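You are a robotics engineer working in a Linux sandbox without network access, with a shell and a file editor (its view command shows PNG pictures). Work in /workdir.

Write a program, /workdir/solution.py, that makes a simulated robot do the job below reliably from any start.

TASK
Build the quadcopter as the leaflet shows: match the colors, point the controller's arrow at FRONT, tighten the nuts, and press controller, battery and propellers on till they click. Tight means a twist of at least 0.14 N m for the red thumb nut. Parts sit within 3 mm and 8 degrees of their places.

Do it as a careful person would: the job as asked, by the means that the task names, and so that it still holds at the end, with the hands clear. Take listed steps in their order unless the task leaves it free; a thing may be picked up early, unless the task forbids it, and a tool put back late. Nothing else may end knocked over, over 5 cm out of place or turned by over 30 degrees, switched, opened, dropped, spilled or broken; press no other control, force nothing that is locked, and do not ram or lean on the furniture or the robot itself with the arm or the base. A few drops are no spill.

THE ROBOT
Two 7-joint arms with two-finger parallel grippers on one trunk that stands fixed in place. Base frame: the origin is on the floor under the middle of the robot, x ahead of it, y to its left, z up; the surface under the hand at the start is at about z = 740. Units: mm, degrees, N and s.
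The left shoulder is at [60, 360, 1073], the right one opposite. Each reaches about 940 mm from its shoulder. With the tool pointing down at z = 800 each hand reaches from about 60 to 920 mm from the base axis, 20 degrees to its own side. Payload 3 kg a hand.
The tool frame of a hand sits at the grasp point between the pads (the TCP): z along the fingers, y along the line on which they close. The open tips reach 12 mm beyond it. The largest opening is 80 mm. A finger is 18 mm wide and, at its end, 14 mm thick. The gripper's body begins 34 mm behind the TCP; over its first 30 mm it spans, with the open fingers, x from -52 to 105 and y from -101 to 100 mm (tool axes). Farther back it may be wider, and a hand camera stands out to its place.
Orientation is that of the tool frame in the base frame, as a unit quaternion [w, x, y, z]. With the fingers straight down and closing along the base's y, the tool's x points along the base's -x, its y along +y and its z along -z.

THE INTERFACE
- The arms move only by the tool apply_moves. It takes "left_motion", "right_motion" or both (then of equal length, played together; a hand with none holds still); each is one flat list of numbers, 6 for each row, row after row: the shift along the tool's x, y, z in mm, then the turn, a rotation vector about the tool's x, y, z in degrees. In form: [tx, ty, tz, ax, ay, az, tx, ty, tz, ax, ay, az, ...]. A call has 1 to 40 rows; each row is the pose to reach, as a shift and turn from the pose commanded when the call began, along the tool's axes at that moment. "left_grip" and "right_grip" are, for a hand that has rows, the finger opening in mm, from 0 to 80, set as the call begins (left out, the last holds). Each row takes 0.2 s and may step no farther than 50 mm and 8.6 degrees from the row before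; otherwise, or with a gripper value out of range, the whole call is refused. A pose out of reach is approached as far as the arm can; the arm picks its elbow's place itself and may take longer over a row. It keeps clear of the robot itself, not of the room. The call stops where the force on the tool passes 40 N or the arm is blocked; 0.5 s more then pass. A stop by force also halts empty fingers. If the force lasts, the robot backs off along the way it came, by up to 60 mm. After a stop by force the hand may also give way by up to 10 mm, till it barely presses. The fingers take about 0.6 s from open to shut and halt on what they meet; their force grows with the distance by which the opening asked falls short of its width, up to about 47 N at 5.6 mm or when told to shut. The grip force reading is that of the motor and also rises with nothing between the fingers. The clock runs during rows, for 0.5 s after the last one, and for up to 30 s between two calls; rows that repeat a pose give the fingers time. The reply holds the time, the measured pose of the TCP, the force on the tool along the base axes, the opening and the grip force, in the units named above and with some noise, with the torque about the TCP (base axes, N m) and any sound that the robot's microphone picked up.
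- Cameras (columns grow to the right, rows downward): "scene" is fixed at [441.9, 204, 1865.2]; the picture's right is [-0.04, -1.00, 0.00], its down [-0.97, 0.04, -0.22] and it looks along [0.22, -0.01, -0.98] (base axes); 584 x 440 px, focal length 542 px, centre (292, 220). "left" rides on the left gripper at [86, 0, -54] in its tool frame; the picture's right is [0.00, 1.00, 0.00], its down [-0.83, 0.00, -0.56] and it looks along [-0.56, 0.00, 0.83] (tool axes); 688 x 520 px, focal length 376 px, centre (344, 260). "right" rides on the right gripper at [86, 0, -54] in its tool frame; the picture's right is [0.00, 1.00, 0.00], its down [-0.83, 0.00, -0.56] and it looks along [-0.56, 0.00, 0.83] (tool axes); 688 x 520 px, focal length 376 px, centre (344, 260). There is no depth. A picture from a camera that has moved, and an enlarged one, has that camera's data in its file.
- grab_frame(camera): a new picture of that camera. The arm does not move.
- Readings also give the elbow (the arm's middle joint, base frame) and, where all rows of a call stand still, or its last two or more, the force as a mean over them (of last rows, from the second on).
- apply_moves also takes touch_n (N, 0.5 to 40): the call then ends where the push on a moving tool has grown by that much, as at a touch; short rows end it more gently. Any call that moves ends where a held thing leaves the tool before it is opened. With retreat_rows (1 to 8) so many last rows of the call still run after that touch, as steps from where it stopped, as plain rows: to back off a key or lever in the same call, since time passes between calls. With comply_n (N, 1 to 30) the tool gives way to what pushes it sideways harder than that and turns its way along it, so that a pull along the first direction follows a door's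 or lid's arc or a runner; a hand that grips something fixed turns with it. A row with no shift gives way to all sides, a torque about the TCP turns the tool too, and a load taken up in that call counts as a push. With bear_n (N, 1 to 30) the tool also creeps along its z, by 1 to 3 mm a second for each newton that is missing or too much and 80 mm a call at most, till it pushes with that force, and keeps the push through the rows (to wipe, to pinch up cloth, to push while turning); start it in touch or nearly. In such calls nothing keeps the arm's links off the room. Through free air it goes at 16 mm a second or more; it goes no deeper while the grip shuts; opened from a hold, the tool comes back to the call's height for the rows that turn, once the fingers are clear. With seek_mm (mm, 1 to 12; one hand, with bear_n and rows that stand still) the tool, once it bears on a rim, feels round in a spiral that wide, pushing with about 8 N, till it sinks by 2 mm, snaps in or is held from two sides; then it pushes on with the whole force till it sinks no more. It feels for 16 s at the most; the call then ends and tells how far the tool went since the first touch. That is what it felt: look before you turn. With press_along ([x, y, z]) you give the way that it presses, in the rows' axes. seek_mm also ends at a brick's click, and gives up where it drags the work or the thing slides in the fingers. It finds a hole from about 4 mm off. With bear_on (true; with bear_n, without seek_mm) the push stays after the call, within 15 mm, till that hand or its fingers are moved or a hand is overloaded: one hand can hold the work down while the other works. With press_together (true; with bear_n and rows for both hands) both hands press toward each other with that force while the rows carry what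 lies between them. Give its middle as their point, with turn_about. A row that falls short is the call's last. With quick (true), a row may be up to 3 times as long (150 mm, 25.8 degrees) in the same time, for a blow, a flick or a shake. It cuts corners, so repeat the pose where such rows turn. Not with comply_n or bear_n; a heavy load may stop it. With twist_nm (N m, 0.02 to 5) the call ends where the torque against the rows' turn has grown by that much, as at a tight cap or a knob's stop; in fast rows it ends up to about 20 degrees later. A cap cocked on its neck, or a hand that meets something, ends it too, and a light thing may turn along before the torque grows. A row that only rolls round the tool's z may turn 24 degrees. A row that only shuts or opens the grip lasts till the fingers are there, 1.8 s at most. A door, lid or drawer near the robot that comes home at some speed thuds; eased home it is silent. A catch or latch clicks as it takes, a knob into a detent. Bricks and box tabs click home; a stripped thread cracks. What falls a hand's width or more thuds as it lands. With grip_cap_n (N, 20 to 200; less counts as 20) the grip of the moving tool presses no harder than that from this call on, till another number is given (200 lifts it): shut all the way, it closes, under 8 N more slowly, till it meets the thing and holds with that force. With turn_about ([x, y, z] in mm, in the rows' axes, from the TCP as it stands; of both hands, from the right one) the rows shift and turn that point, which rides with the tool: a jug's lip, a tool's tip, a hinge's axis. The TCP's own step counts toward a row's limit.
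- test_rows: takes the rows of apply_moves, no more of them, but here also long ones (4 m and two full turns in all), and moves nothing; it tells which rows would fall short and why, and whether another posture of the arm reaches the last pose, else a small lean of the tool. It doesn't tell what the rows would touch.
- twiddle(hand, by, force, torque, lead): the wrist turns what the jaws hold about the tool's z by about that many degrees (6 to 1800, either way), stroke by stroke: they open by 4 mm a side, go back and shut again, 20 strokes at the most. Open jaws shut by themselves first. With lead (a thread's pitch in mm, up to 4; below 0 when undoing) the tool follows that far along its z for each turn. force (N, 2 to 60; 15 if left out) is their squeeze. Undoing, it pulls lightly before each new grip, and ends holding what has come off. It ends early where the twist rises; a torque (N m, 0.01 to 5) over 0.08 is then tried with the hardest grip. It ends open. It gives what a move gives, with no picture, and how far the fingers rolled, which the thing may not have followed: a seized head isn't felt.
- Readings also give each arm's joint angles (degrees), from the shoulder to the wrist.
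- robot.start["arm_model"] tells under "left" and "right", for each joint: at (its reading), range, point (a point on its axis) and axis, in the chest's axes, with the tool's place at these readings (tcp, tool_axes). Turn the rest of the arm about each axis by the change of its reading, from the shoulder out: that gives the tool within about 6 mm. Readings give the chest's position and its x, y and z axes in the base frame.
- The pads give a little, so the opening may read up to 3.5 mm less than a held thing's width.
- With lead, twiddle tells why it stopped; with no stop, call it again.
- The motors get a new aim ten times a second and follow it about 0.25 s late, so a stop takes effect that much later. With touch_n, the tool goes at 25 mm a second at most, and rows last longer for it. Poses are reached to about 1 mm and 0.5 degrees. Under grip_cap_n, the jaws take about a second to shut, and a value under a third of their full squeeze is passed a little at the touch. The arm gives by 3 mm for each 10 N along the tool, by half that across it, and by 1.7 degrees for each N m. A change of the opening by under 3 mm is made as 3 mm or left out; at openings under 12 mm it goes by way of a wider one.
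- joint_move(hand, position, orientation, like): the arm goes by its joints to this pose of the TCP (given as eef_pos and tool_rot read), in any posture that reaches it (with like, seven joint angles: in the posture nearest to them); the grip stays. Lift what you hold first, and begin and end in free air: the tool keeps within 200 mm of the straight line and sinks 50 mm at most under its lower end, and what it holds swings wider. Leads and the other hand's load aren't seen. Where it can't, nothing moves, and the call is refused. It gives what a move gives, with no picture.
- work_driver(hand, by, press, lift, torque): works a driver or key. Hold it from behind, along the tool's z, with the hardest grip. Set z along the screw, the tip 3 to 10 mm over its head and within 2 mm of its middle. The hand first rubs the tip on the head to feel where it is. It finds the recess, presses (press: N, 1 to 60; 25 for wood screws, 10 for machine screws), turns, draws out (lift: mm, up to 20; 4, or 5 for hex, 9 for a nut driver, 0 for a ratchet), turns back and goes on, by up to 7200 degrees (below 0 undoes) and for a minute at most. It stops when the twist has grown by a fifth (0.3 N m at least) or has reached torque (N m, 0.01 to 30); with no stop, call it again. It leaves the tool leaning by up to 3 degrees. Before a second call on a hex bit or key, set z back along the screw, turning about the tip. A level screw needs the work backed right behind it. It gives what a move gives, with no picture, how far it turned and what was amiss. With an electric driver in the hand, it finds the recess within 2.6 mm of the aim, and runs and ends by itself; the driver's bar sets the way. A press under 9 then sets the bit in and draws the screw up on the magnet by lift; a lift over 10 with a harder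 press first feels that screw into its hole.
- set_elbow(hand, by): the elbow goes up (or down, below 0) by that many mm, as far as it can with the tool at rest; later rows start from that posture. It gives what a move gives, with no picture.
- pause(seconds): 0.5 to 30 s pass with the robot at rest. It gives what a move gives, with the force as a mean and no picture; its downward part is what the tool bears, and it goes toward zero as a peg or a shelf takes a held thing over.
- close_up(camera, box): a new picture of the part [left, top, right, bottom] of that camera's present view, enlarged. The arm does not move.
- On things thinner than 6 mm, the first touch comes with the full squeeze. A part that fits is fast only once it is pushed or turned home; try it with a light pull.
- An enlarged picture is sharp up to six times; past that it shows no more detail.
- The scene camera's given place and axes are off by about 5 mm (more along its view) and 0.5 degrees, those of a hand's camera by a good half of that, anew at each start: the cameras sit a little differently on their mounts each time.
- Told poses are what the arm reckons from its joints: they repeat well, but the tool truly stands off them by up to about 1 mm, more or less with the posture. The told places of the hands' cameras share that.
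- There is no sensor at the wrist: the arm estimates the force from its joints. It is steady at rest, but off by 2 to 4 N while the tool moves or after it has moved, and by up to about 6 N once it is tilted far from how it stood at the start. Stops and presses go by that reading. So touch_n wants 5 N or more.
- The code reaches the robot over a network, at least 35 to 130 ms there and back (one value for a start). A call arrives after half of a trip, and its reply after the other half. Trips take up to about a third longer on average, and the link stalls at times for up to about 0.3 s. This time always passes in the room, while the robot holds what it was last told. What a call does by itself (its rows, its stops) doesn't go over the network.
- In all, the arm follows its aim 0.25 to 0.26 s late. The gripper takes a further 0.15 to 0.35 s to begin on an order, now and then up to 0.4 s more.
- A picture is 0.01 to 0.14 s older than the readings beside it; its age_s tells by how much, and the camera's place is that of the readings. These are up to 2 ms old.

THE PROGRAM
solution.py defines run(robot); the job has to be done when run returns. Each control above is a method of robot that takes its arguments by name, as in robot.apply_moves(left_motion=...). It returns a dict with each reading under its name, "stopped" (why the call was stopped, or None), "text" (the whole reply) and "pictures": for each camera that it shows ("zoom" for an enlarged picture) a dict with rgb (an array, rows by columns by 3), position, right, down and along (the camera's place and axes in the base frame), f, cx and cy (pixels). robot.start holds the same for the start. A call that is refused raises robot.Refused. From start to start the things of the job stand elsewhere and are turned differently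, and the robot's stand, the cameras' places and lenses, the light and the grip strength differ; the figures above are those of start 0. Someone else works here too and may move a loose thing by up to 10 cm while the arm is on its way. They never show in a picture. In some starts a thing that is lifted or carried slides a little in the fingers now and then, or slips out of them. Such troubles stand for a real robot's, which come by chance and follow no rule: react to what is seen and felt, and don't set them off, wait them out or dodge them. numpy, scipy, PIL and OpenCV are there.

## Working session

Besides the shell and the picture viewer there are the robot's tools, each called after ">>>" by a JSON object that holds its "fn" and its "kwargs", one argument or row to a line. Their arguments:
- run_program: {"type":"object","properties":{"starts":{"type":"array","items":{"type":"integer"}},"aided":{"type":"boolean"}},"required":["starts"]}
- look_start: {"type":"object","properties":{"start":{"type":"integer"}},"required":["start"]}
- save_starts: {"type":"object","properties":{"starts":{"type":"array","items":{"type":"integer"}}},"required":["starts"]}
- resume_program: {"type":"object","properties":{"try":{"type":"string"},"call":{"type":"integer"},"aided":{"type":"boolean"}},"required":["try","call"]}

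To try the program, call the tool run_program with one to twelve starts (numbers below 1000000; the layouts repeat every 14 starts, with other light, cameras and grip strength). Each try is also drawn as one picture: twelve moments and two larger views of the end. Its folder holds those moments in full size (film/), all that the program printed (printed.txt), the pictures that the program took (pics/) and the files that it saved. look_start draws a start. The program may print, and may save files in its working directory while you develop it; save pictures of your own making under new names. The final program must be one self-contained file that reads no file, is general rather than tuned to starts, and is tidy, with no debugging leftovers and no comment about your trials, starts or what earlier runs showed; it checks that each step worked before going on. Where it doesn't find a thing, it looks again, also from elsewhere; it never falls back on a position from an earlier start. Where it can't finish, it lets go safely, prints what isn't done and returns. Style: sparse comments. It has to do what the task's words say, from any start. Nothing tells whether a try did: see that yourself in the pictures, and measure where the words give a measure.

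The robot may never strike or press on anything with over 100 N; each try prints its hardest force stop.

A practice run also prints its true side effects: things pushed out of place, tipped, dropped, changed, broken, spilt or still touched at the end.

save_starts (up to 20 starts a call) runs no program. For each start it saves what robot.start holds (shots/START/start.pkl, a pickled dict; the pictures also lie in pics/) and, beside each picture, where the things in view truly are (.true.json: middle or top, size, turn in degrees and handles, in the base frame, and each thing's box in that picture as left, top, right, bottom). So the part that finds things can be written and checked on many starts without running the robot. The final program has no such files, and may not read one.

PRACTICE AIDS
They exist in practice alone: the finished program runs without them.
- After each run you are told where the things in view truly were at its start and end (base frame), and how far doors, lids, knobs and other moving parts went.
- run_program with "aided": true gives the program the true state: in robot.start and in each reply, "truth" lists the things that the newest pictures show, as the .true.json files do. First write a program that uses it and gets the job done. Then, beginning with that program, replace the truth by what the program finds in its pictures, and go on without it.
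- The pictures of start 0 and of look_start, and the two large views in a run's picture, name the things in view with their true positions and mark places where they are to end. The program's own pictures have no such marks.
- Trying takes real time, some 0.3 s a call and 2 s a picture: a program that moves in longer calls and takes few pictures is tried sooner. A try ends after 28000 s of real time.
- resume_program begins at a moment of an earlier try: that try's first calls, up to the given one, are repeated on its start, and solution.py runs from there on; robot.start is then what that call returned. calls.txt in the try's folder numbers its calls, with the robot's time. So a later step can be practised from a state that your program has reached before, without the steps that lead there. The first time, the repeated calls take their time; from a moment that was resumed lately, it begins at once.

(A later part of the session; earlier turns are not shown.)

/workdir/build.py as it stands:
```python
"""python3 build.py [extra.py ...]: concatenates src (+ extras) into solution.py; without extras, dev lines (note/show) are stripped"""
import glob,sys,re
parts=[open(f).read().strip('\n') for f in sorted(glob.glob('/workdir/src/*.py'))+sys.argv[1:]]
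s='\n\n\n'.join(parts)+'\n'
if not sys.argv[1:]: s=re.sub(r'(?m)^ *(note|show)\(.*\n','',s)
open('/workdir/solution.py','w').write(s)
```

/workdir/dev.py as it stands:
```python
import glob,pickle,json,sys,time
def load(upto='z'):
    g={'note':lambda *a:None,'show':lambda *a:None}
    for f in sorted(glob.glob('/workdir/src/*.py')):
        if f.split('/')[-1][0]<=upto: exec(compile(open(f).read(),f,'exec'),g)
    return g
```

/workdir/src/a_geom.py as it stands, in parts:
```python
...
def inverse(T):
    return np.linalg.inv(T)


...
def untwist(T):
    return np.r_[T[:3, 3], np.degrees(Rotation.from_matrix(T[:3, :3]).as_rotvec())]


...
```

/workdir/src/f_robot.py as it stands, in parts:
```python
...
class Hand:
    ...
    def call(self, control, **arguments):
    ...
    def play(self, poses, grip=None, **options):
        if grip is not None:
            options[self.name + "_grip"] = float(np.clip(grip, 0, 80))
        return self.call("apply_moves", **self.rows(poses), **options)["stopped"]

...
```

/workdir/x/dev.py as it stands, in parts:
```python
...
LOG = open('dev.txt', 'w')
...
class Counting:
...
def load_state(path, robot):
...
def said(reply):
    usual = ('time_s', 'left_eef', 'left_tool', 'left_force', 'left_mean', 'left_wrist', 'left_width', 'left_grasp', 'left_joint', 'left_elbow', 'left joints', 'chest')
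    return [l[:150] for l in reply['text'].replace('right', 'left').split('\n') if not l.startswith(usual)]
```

```bash
cd /workdir && cat $(ls -d runs/* | tail -1)/dev.txt | cut -c1-260
```

```text
[285 742s 581] [{'name': 'quadcopter belly plate', 'centre': [639.0, -1.0, 773.0], 'size': [88.0, 88.0, 65.0], 'yaw': -92.0, 'tilt': 0, 'foot_top_z': [740.0, 805.0]}, {'name': 'orange motor arm', 'centre': [588.0, 51.0, 770.0], 'size': [115.0, 32.0, 59.0], 'ya
[287 745s 587] 0 -0.0 [-0.03, -0.03] 20.8 [2.1 1.9 2.4] [{'centre': [679.0, -403.0, 758.0], 'yaw': -87.0, 'tilt': 0, 'foot_top_z': [748.0, 768.0]}] []
[290 748s 598] 4 3.9 [0.06, 0.04] 20.8 [1.8 2.4 2.3] [{'centre': [679.0, -403.0, 758.0], 'yaw': -87.0, 'tilt': 0, 'foot_top_z': [748.0, 768.0]}] []
[293 751s 609] 4 7.8 [0.25, 0.22] 20.8 [1.7 2.6 2.3] [{'centre': [679.0, -403.0, 758.0], 'yaw': -87.0, 'tilt': 0, 'foot_top_z': [748.0, 768.0]}] []
[296 754s 620] 4 11.7 [0.15, 0.14] 20.8 [1.6 2.6 2.4] [{'centre': [679.0, -403.0, 758.0], 'yaw': -87.0, 'tilt': 0, 'foot_top_z': [748.0, 768.0]}] []
[299 757s 631] 4 15.9 [0.1, 0.12] 20.8 [1.7 2.7 2.4] [{'centre': [679.0, -403.0, 758.0], 'yaw': -87.0, 'tilt': 0, 'foot_top_z': [748.0, 768.0]}] []
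[302 760s 643] 4 19.7 [0.07, 0.05] 20.8 [1.6 2.7 2.4] [{'centre': [679.0, -403.0, 758.0], 'yaw': -87.0, 'tilt': 0, 'foot_top_z': [748.0, 768.0]}] []
[305 763s 654] 4 23.9 [0.1, 0.12] 20.8 [1.6 2.6 2.4] [{'centre': [679.0, -403.0, 758.0], 'yaw': -87.0, 'tilt': 0, 'foot_top_z': [748.0, 768.0]}] []
[308 766s 665] 4 27.9 [-0.08, -0.07] 20.5 [1.7 2.4 2.4] [{'centre': [679.0, -403.0, 758.0], 'yaw': -87.0, 'tilt': 0, 'foot_top_z': [748.0, 768.0]}] []
[311 769s 677] 4 32.0 [0.03, 0.03] 20.5 [1.8 2.4 2.4] [{'centre': [679.0, -403.0, 758.0], 'yaw': -87.0, 'tilt': 0, 'foot_top_z': [748.0, 768.0]}] []
[314 772s 690] 4 35.8 [0.34, 0.3] 20.5 [1.7 2.7 2.4] [{'centre': [679.0, -403.0, 758.0], 'yaw': -87.0, 'tilt': 0, 'foot_top_z': [748.0, 768.0]}] []
[317 775s 702] 4 40.0 [0.22, 0.15] 20.5 [1.7 2.7 2.4] [{'centre': [679.0, -403.0, 758.0], 'yaw': -87.0, 'tilt': 0, 'foot_top_z': [748.0, 768.0]}] []
[320 778s 714] 12 51.8 [0.23, 0.21] 20.8 [1.5 3.2 2.6] [{'centre': [679.0, -403.0, 758.0], 'yaw': -87.0, 'tilt': 0, 'foot_top_z': [748.0, 768.0]}] []
[323 781s 726] 12 63.9 [0.14, 0.13] 20.8 [1.8 3.1 2.3] [{'centre': [679.0, -403.0, 758.0], 'yaw': -87.0, 'tilt': 0, 'foot_top_z': [748.0, 768.0]}] []
[326 784s 740] 12 75.7 [0.09, 0.05] 20.5 [1.9 2.8 2.5] [{'centre': [679.0, -403.0, 758.0], 'yaw': -87.0, 'tilt': 0, 'foot_top_z': [748.0, 768.0]}] []
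[329 787s 752] 12 87.9 [0.32, 0.31] 21.1 [1.7 2.7 2.4] [{'centre': [679.0, -403.0, 758.0], 'yaw': -87.0, 'tilt': 0, 'foot_top_z': [748.0, 768.0]}] []
[332 790s 763] -8 80.1 [-0.02, -0.02] 20.8 [2.5 1.  2.3] [{'centre': [679.0, -403.0, 758.0], 'yaw': -87.0, 'tilt': 0, 'foot_top_z': [748.0, 768.0]}] []
[335 793s 777] -8 72.3 [-0.14, -0.12] 20.5 [2.2 1.2 2.3] [{'centre': [679.0, -403.0, 758.0], 'yaw': -87.0, 'tilt': 0, 'foot_top_z': [748.0, 768.0]}] []
[338 796s 790] -8 64.5 [-0.12, -0.19] 20.5 [ 2.2 -0.5  1.8] [{'centre': [679.0, -403.0, 758.0], 'yaw': -87.0, 'tilt': 0, 'foot_top_z': [748.0, 768.0]}] []
[341 799s 804] -8 56.2 [-0.14, -0.11] 20.5 [ 2.1 -0.5  2. ] [{'centre': [679.0, -403.0, 758.0], 'yaw': -87.0, 'tilt': 0, 'foot_top_z': [748.0, 768.0]}] []
[344 802s 818] -8 48.2 [0.01, 0.04] 20.5 [2.3 0.  2.1] [{'centre': [679.0, -403.0, 758.0], 'yaw': -87.0, 'tilt': 0, 'foot_top_z': [748.0, 768.0]}] []
[347 806s 833] -8 40.3 [-0.1, -0.08] 20.5 [ 1.9 -0.8  2.1] [{'centre': [679.0, -403.0, 758.0], 'yaw': -87.0, 'tilt': 0, 'foot_top_z': [748.0, 768.0]}] []
[350 808s 850] -8 32.2 [0.03, 0.04] 20.5 [ 1.9 -1.1  2. ] [{'centre': [679.0, -403.0, 758.0], 'yaw': -87.0, 'tilt': 0, 'foot_top_z': [748.0, 768.0]}] []
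[353 812s 863] -8 24.1 [0.1, 0.09] 20.5 [ 1.7 -1.3  2.2] [{'centre': [679.0, -403.0, 758.0], 'yaw': -87.0, 'tilt': 0, 'foot_top_z': [748.0, 768.0]}] []
[356 815s 877] -8 16.4 [-0.06, -0.05] 20.5 [ 1.7 -1.4  2.1] [{'centre': [679.0, -403.0, 758.0], 'yaw': -87.0, 'tilt': 0, 'foot_top_z': [748.0, 768.0]}] []
[359 818s 891] -8 8.0 [-0.11, -0.11] 20.5 [ 1.6 -1.4  2. ] [{'centre': [679.0, -403.0, 758.0], 'yaw': -87.0, 'tilt': 0, 'foot_top_z': [748.0, 768.0]}] []
```

```bash
cd /workdir && cat > x/e4.py <<'E'
def run(robot):
    job = load_state('/workdir/runs/016_start5/ck284.pkl', Counting(robot))
    H, W = job.hands
    n = W.name
    W.play([W.T], 0, grip_cap_n=200)
    r = robot.grab_frame(camera=n)
    g = W.T
    def nut(r):
        a = [t['yaw'] for t in r.get('truth', []) if 'nut' in t['name'] and t['centre'][2] > 790]
        b = [t['yaw'] for t in r.get('truth', []) if 'belly' in t['name']]
        return a + b
    def by(d, k=1):
        W.call('apply_moves', **{n + '_motion': [0, 0, 0, 0, 0, float(d)] * k})
        print(d, round(untwist(inverse(g) @ W.T)[5], 1), W.reply[n + '_wrist_torque'][2], W.width, *nut(W.reply), *[x[:50] for x in said(W.reply) if 'truth' not in x], file=LOG, flush=True)
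    for d in [-10] * 5 + [4] * 35 + [-8] * 12 + [4] * 30:
        by(d, 1)
E
python3 build.py x/dev.py x/e4.py
```

```text
(no output)
```

>>> {"fn": "resume_program", "kwargs": {
  "try": "016_start5",
  "call": 284,
  "aided": true
}}

```text
start 5: the program ran to its end; ended at 805 s after 84 calls; force stops 0; side effects: quad nut is still touched; quad arm is still touched; picture: runs/019_start5/film.png
truly, at the start (base frame, mm): quadcopter belly plate middle [694.0, -29.0, 773.0], turned -175.0 degrees; orange motor arm middle [772.0, 366.0, 777.0], turned -1.0 degrees; deck spacer middle [777.0, 443.0, 750.0], turned -151.0 degrees; blue motor arm middle [771.0, 308.0, 777.0], turned -1.0 degrees; deck spacer middle [611.0, 340.0, 758.0], turned 122.0 degrees; orange motor arm middle [739.0, 155.0, 768.0], turned 0.0 degrees; deck spacer middle [651.0, 364.0, 758.0], turned -108.0 degrees; blue motor arm middle [770.0, 250.0, 777.0], turned -1.0 degrees; deck spacer middle [759.0, 407.0, 758.0], turned 125.0 degrees; battery deck middle [646.0, -265.0, 754.0], turned -87.0 degrees; orange propeller middle [778.0, -309.0, 757.0], turned 3.0 degrees; red thumb nut middle [679.0, -403.0, 758.0], turned -87.0 degrees; blue propeller middle [775.0, -251.0, 757.0], turned 3.0 degrees; red thumb nut middle [680.0, -443.0, 758.0], turned -162.0 degrees; orange propeller middle [781.0, -367.0, 757.0], turned 3.0 degrees; red thumb nut middle [625.0, -406.0, 758.0], turned -87.0 degrees
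truly, at the end (base frame, mm): quadcopter belly plate middle [640.0, -2.0, 773.0], turned -93.0 degrees; orange motor arm middle [590.0, 52.0, 770.0], turned 133.0 degrees; deck spacer middle [607.0, -33.0, 782.0], turned 126.0 degrees; blue motor arm middle [695.0, 47.0, 770.0], turned 42.0 degrees; deck spacer middle [670.0, -35.0, 782.0], turned 127.0 degrees; orange motor arm middle [690.0, -56.0, 770.0], turned -47.0 degrees; deck spacer middle [673.0, 28.0, 782.0], turned 11.0 degrees; blue motor arm middle [587.0, -53.0, 770.0], turned -134.0 degrees; deck spacer middle [610.0, 32.0, 782.0], turned -167.0 degrees; battery deck middle [640.0, -1.0, 798.0], turned 87.0 degrees; red thumb nut middle [679.0, -403.0, 758.0], turned -87.0 degrees; blue propeller middle [775.0, -251.0, 757.0], turned 3.0 degrees; red thumb nut middle [674.0, 28.0, 805.0], turned -100.0 degrees; red thumb nut middle [625.0, -406.0, 758.0], turned -87.0 degrees; blue propeller middle [784.0, -425.0, 757.0], turned 3.0 degrees; green flight controller middle [640.0, -2.0, 779.0], turned -93.0 degrees
```

```bash
cd /workdir && cat $(ls -d runs/* | tail -1)/dev.txt | cut -c1-100 | paste - - -
```

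```text
-10 -9.6 -0.17 20.5 -74.0 -91.0	-10 -19.7 -0.09 20.5 -65.0 -91.0	-10 -29.6 -0.02 20.5 -55.0 -92.0
-10 -39.8 0.11 20.5 -45.0 -92.0	-10 -49.8 -0.04 20.5 -35.0 -92.0	4 -45.9 0.14 20.5 -39.0 -92.0
4 -42.1 0.02 20.5 -43.0 -92.0	4 -37.7 0.04 20.5 -47.0 -92.0	4 -33.9 0.11 20.5 -51.0 -92.0
4 -30.0 0.02 20.5 -55.0 -92.0	4 -26.1 -0.03 20.5 -59.0 -92.0	4 -21.9 0.07 20.5 -63.0 -92.0
4 -18.2 0.22 20.5 -67.0 -92.0	4 -14.1 0.13 20.5 -71.0 -92.0	4 -10.0 0.32 20.5 -75.0 -92.0
4 -6.4 0.2 20.5 -78.0 -92.0	4 -2.5 0.29 20.5 -82.0 -92.0	4 1.8 0.2 20.5 -86.0 -92.0
4 5.4 0.28 20.5 -89.0 -92.0	4 9.4 0.2 20.5 -93.0 -92.0	4 13.6 0.21 20.5 -96.0 -92.0
4 17.4 0.41 20.5 -98.0 -92.0	4 21.6 0.33 20.8 -99.0 -92.0	4 25.7 0.35 20.8 -99.0 -92.0
4 29.6 0.22 20.8 -99.0 -92.0	4 33.8 0.07 20.8 -99.0 -92.0	4 38.1 0.05 20.5 -99.0 -92.0
4 41.6 0.2 20.5 -99.0 -92.0	4 45.8 0.29 20.5 -100.0 -92.0	4 49.2 0.28 20.5 -100.0 -92.0
4 53.9 0.27 20.8 -100.0 -92.0	4 57.7 0.25 20.8 -100.0 -92.0	4 62.0 0.14 20.8 -100.0 -92.0
4 66.0 0.25 20.8 -100.0 -92.0	4 70.1 0.3 20.5 -100.0 -92.0	4 73.7 0.32 20.5 -100.0 -92.0
4 77.6 0.25 20.5 -101.0 -93.0	4 81.6 0.32 20.8 -101.0 -93.0	4 85.6 0.31 20.8 -102.0 -93.0
4 89.8 0.26 21.1 -102.0 -93.0	-8 82.3 -0.26 20.8 -101.0 -92.0	-8 74.6 -0.01 20.5 -100.0 -91.0
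-8 66.5 -0.3 20.5 -97.0 -89.0	-8 58.4 -0.27 20.5 -90.0 -89.0	-8 50.4 -0.21 20.5 -82.0 -89.0
-8 42.1 -0.11 20.5 -74.0 -89.0	-8 34.2 -0.04 20.5 -66.0 -90.0	-8 26.4 -0.05 20.5 -58.0 -90.0
-8 18.1 -0.02 20.5 -49.0 -90.0	-8 10.2 -0.07 20.5 -41.0 -91.0	-8 2.2 0.1 20.5 -33.0 -92.0
-8 -5.7 -0.07 20.5 -25.0 -92.0	4 -1.8 0.04 20.5 -29.0 -92.0	4 2.2 0.13 20.5 -33.0 -92.0
4 6.1 0.08 20.5 -37.0 -92.0	4 10.0 0.06 20.5 -41.0 -92.0	4 14.0 0.07 20.5 -45.0 -92.0
4 17.8 0.0 20.5 -49.0 -92.0	4 22.2 0.05 20.5 -53.0 -91.0	4 26.1 0.11 20.5 -56.0 -92.0
4 29.9 -0.06 20.5 -60.0 -92.0	4 34.0 0.12 20.5 -64.0 -92.0	4 38.0 0.23 20.5 -67.0 -92.0
4 41.9 0.07 20.5 -71.0 -92.0	4 46.0 0.13 20.5 -74.0 -92.0	4 49.8 0.24 20.5 -77.0 -92.0
4 53.9 0.18 20.5 -80.0 -92.0	4 57.7 0.25 20.5 -83.0 -92.0	4 61.4 0.23 20.5 -86.0 -92.0
4 65.8 0.4 20.5 -90.0 -92.0	4 69.5 0.35 20.5 -92.0 -92.0	4 73.4 0.38 20.5 -96.0 -92.0
4 77.5 0.35 20.8 -98.0 -92.0	4 81.6 0.33 20.8 -98.0 -92.0	4 85.5 0.3 21.1 -98.0 -92.0
4 90.1 0.14 21.1 -98.0 -92.0	4 93.9 0.12 20.8 -98.0 -92.0	4 97.8 0.04 20.5 -98.0 -92.0
4 101.9 0.26 20.5 -99.0 -92.0	4 105.7 0.56 20.5 -99.0 -93.0	4 109.4 0.49 20.8 -100.0 -93.0
4 113.5 0.31 20.8 -100.0 -93.0		
```

```bash
cd /workdir
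cat runs/009_start5/dev.txt | cut -c1-170 | head -40; cat runs/013_start5/dev.txt | cut -c1-170 | head -40; nproc; free -g
```

```text
[23 22s 23] mount left [-1.4 -0.3 -1.9  0.   0.   0.1] 0.93
[23 22s 23] mount right [ 2.   0.5 -0.9 -0.1  0.1  0.2] 0.92
[23 22s 28]     plate [694. -28. 772.] [(0, 0.86), (0, 0.84), (0, 0.84), (0, 0.86), (0, 0.86), (0, 0.86)]
[23 22s 30]     blue arm [771. 309. 776.] [(0, 0.77), (177, 0.27), (135, 0.2), (117, 0.21), (1, 0.72), (143, 0.27), (149, 0.27), (60, 0.16), (0, 0.77)]
[23 22s 31]     blue arm [ 787. -252.  754.] [(81, 0.07), (103, 0.08), (74, 0.08), (94, 0.07), (88, 0.09), (88, 0.09)]
[23 22s 33]     blue arm [770. 251. 776.] [(141, 0.41), (180, 0.28), (0, 0.75), (180, 0.25), (143, 0.24), (0, 0.69), (62, 0.26), (116, 0.15), (0, 0.75)]
[23 22s 35]     orange arm [ 783. -309.  750.] [(90, 0.08), (100, 0.06), (88, 0.08), (105, 0.07), (88, 0.08)]
[23 22s 37]     orange arm [740. 156. 767.] [(15, 0.65), (0, 0.28), (164, 0.44), (121, 0.19), (147, 0.38), (143, 0.13), (180, 0.15), (155, 0.15), (15, 0.65)]
[23 22s 38]     orange arm [773. 367. 776.] [(176, 0.1), (0, 0.55), (137, 0.14), (130, 0.21), (0, 0.5), (0, 0.55)]
[23 22s 40]     orange arm [ 795. -367.  747.] [(83, 0.05), (89, 0.04), (92, 0.04), (109, 0.07), (85, 0.04), (109, 0.07)]
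[23 22s 41]     orange arm [ 787. -370.  747.] [(92, 0.06), (101, 0.04), (70, 0.08), (69, 0.06), (90, 0.04), (70, 0.08)]
[23 22s 42]     orange arm [ 797. -370.  748.] [(91, 0.04), (89, 0.04), (68, 0.07), (69, 0.07), (68, 0.07)]
[23 22s 44]     orange arm [773. 367. 776.] [(0, 0.55), (175, 0.16), (130, 0.21), (138, 0.14), (163, 0.16), (126, 0.16), (0, 0.55)]
[23 22s 45]     orange arm [ 787. -313.  749.] [(92, 0.07), (84, 0.04), (62, 0.08), (100, 0.07), (62, 0.08)]
[23 22s 46]     orange arm [ 766. -311.  749.] [(86, 0.05), (100, 0.07), (88, 0.07), (104, 0.07), (100, 0.07)]
[23 22s 48]     orange arm [ 768. -371.  747.] [(92, 0.05), (100, 0.05), (95, 0.04), (90, 0.04), (69, 0.06), (69, 0.06)]
[23 22s 50]     orange arm [773. 367. 776.] [(0, 0.55), (126, 0.13), (124, 0.11), (0, 0.5), (179, 0.16), (32, 0.26), (139, 0.14), (0, 0.55)]
[23 22s 51]     orange arm [ 788. -370.  747.] [(102, 0.05), (70, 0.08), (100, 0.06), (111, 0.06), (70, 0.08)]
[23 22s 52]     orange arm [773. 367. 776.] [(0, 0.55), (179, 0.12), (145, 0.18), (0, 0.5), (133, 0.23), (169, 0.07), (0, 0.55)]
[23 22s 54]     orange arm [ 771. -311.  749.] [(100, 0.07), (101, 0.06), (81, 0.07), (87, 0.06), (100, 0.07)]
[23 22s 55]     orange arm [ 771. -311.  749.] [(99, 0.07), (100, 0.07), (96, 0.06), (94, 0.04), (119, 0.05), (100, 0.07)]
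[23 22s 56]     orange arm [ 769. -311.  749.] [(98, 0.04), (100, 0.07), (86, 0.07), (100, 0.07)]
[23 22s 57]     orange arm [ 788. -371.  747.] [(70, 0.08), (96, 0.05), (103, 0.04), (92, 0.06), (70, 0.08)]
[23 22s 58]     orange arm [773. 367. 776.] [(0, 0.55), (0, 0.5), (174, 0.11), (133, 0.23), (142, 0.13), (133, 0.12), (147, 0.21), (0, 0.55)]
[23 22s 60]     orange arm [ 786. -309.  750.] [(89, 0.08), (81, 0.07), (104, 0.07), (100, 0.07), (89, 0.08)]
[23 22s 61]     orange arm [ 790. -307.  750.] [(100, 0.07), (104, 0.08), (95, 0.05), (94, 0.07), (68, 0.06), (104, 0.08)]
[23 22s 62]     orange arm [ 680. -695.  773.] [(66, 0.24), (148, 0.2), (108, 0.06), (98, 0.26), (112, 0.05), (157, 0.24), (127, 0.12), (114, 0.25), (98, 0.26)]
[23 22s 63]     controller [647. 190. 753.] [(0, 0.65), (0, 0.69), (0, 0.48), (4, 0.37), (0, 0.64), (0, 0.52), (5, 0.43), (0, 0.52), (0, 0.69)]
[23 22s 65]     battery [ 650. -348.  759.] [(0, 0.95), (0, 0.9), (69, 0.59), (96, 0.47), (0, 0.9), (0, 0.95), (0, 0.9), (0, 0.95), (0, 0.95)]
[23 22s 66]     nut [ 680. -444.  758.] [(169, 0.41), (0, 0.72), (27, 0.38), (26, 0.4), (52, 0.28), (50, 0.22), (0, 0.72)]
[23 22s 66]     nut [ 679. -403.  757.] [(168, 0.45), (0, 0.74), (46, 0.29), (41, 0.31), (0, 0.74)]
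[23 22s 67]     nut [ 628. -456.  757.] [(176, 0.35), (0, 0.67), (52, 0.22), (46, 0.41), (57, 0.24), (42, 0.38), (0, 0.67)]
[23 22s 67]     nut [ 625. -405.  757.] [(166, 0.49), (0, 0.68), (44, 0.42), (37, 0.5), (43, 0.29), (0, 0.68)]
[23 22s 68]     blue propeller [ 776. -251.  756.] [(0, 0.88), (179, 0.75), (0, 0.88)]
[23 22s 69]     blue propeller [ 785. -425.  756.] [(0, 0.87), (179, 0.73), (128, 0.37), (0, 0.87)]
[23 22s 70]     orange propeller [ 779. -309.  756.] [(180, 0.59), (0, 0.67), (0, 0.67)]
[23 22s 70]     orange propeller [ 781. -367.  756.] [(0, 0.7), (180, 0.59), (103, 0.29), (89, 0.28), (0, 0.7)]
[23 22s 72]     deck [ 646. -265.  753.] [(0, 0.61), (0, 0.54), (1, 0.87), (0, 0.92), (0, 0.92), (1, 0.87), (0, 0.61), (2, 0.51), (0, 0.92)]
[23 22s 73]     spacer [778. 445. 749.] [(0, 0.94), (0, 0.94)]
[23 22s 73]     spacer [652. 365. 757.] [(0, 0.98), (0, 0.98)]
[145 0s 64] plan controller left 0.0 True
[148 314s 72] pick controller 0.77 [-0.3  1.2  0.2  0.   0.   0. ]
[151 319s 76] grip 0.1 39.4 39.4 [ 0.4 -0.3 -0.1  0.2  0.1  0.5]
[156 331s 92] align [0.82 0.66] hold [-0.2  0.3 -0.5 -0.1 -0.8 -0. ] move [-0.47 -0.81 -0.2  -0.19 -1.19  0.59]
[157 333s 93]   at 5.5 [ 0.16  0.26 12.9  -0.27  0.07 -0.33]
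[158 334s 94]   at 2 [-0.35 -0.04  9.4   0.19  0.07  0.13]
[159 335s 96] enter -0.0 [-0.15  0.25  3.    0.19  0.07  0.13] [-1.2  0.8  0.2] None
[160 336s 98] insert [ 0.24 -0.13  2.59 -0.16 -0.27 -0.44] [-2.2  0.8  1. ] ["stopped in row 3 (left hand): the force on the tool changed by as much as was asked; the com
[161 338s 101] press 12 [ 0.5  -0.43  2.29 -0.16 -0.5  -0.33] [-6.9  4.  12.6] []
[162 341s 105] press 20 [ 0.71 -0.53  2.09 -0.16 -0.5  -0.33] [-9.2  5.7 18.5] []
[163 343s 109] press 30 [ 0.53 -0.51  1.19 -0.04 -0.62 -0.33] [-13.7   8.5  30.8] ['heard: snap']
[167 348s 113] checkpoint
[167 348s 116] plan spacer left 0.8 True
[170 362s 125] pick spacer 0.96 [ 0.6 -0.   0.3 -0.  -0.   0. ]
[173 368s 129] grip -0.7 11.8 12.9 [-0.4  0.1  0.6  0.3 -0.2 -0.2]
[178 379s 144] align [0.77 0.83] hold [-0.2 -0.3 -0.1 -0.1  0.3  0. ] move [ 0.23  0.68  0.85  0.05 -0.27  0.  ]
[179 380s 146]   at 5.5 [-0.35  0.36 38.65  0.15 -0.23  0.  ]
[180 382s 147]   at 2 [-0.18 -0.09 34.75  0.05  0.27 -0.  ]
[181 383s 148] enter -0.2 [ 0.17 -0.85 28.75 -0.35 -0.34 -0.  ] [-0.9  0.3  0.5] None
[182 385s 151] insert [-0.26  0.37 -0.14  0.08  0.38 -0.  ] [-1.6  1.1  5. ] []
[185 389s 155] checkpoint
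[185 389s 157] plan spacer left 0.8 True
[187 396s 161] pick spacer 0.93 [ 0.4 -0.   0.2 -0.  -0.  -0. ]
[190 401s 165] grip -0.3 12.2 12.9 [-0.2  0.4  0.2 -0.   0.   0.3]
[194 406s 173] align [0.77 0.83] hold [ 1.2 -0.4 -1.  -0.1  0.7 -0. ] move [ 0.97 -0.34 -0.39 -0.25 -0.74  0.  ]
[195 408s 175]   at 5.5 [-0.68 -0.25 38.4   0.08  0.12 -0.  ]
[196 409s 176]   at 2 [ 0.48  0.44 34.8  -0.01  0.05  0.  ]
[197 410s 177] enter 0.3 [-0.24 -0.   29.3  -0.01  0.05  0.  ] [ 0.   0.6 -0.5] None
[198 413s 180] insert [ 0.59  0.12 -0.4  -0.01  0.05  0.  ] [-0.7  1.3  4.4] []
[201 417s 184] checkpoint
[201 417s 185] plan spacer left 0.8 True
[203 423s 190] pick spacer 0.91 [ 0.6 -1.1  0.3  0.   0.  -0. ]
[206 429s 194] grip 0.6 11.8 12.9 [ 0.2 -0.  -0.5  0.1 -0.1 -0.4]
[210 435s 203] align [0.78 0.9 ] hold [ 0.3 -0.2 -0.6  0.   0.1 -0. ] move [ 1.85  1.13 -1.62  0.07 -0.37  0.  ]
[211 437s 204]   at 5.5 [-0.36 -0.12 38.67  0.18 -0.13  0.  ]
[212 438s 205]   at 2 [-0.39 -0.19 35.07  0.18 -0.13  0.  ]
[213 439s 207] enter -0.2 [ 0.29  0.08 28.77 -0.32 -0.24 -0.  ] [-1.   0.5  1.1] None
[214 442s 212] insert [-0.55 -0.39 -0.24  0.07  0.37 -0.  ] [-2.   0.6  5.2] []
[217 446s 216] checkpoint
[217 446s 217] plan spacer left 1.0 True
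2
               total        used        free      shared  buff/cache   available
Mem:               3           0           3           0           0           3
Swap:              0           0           0
```

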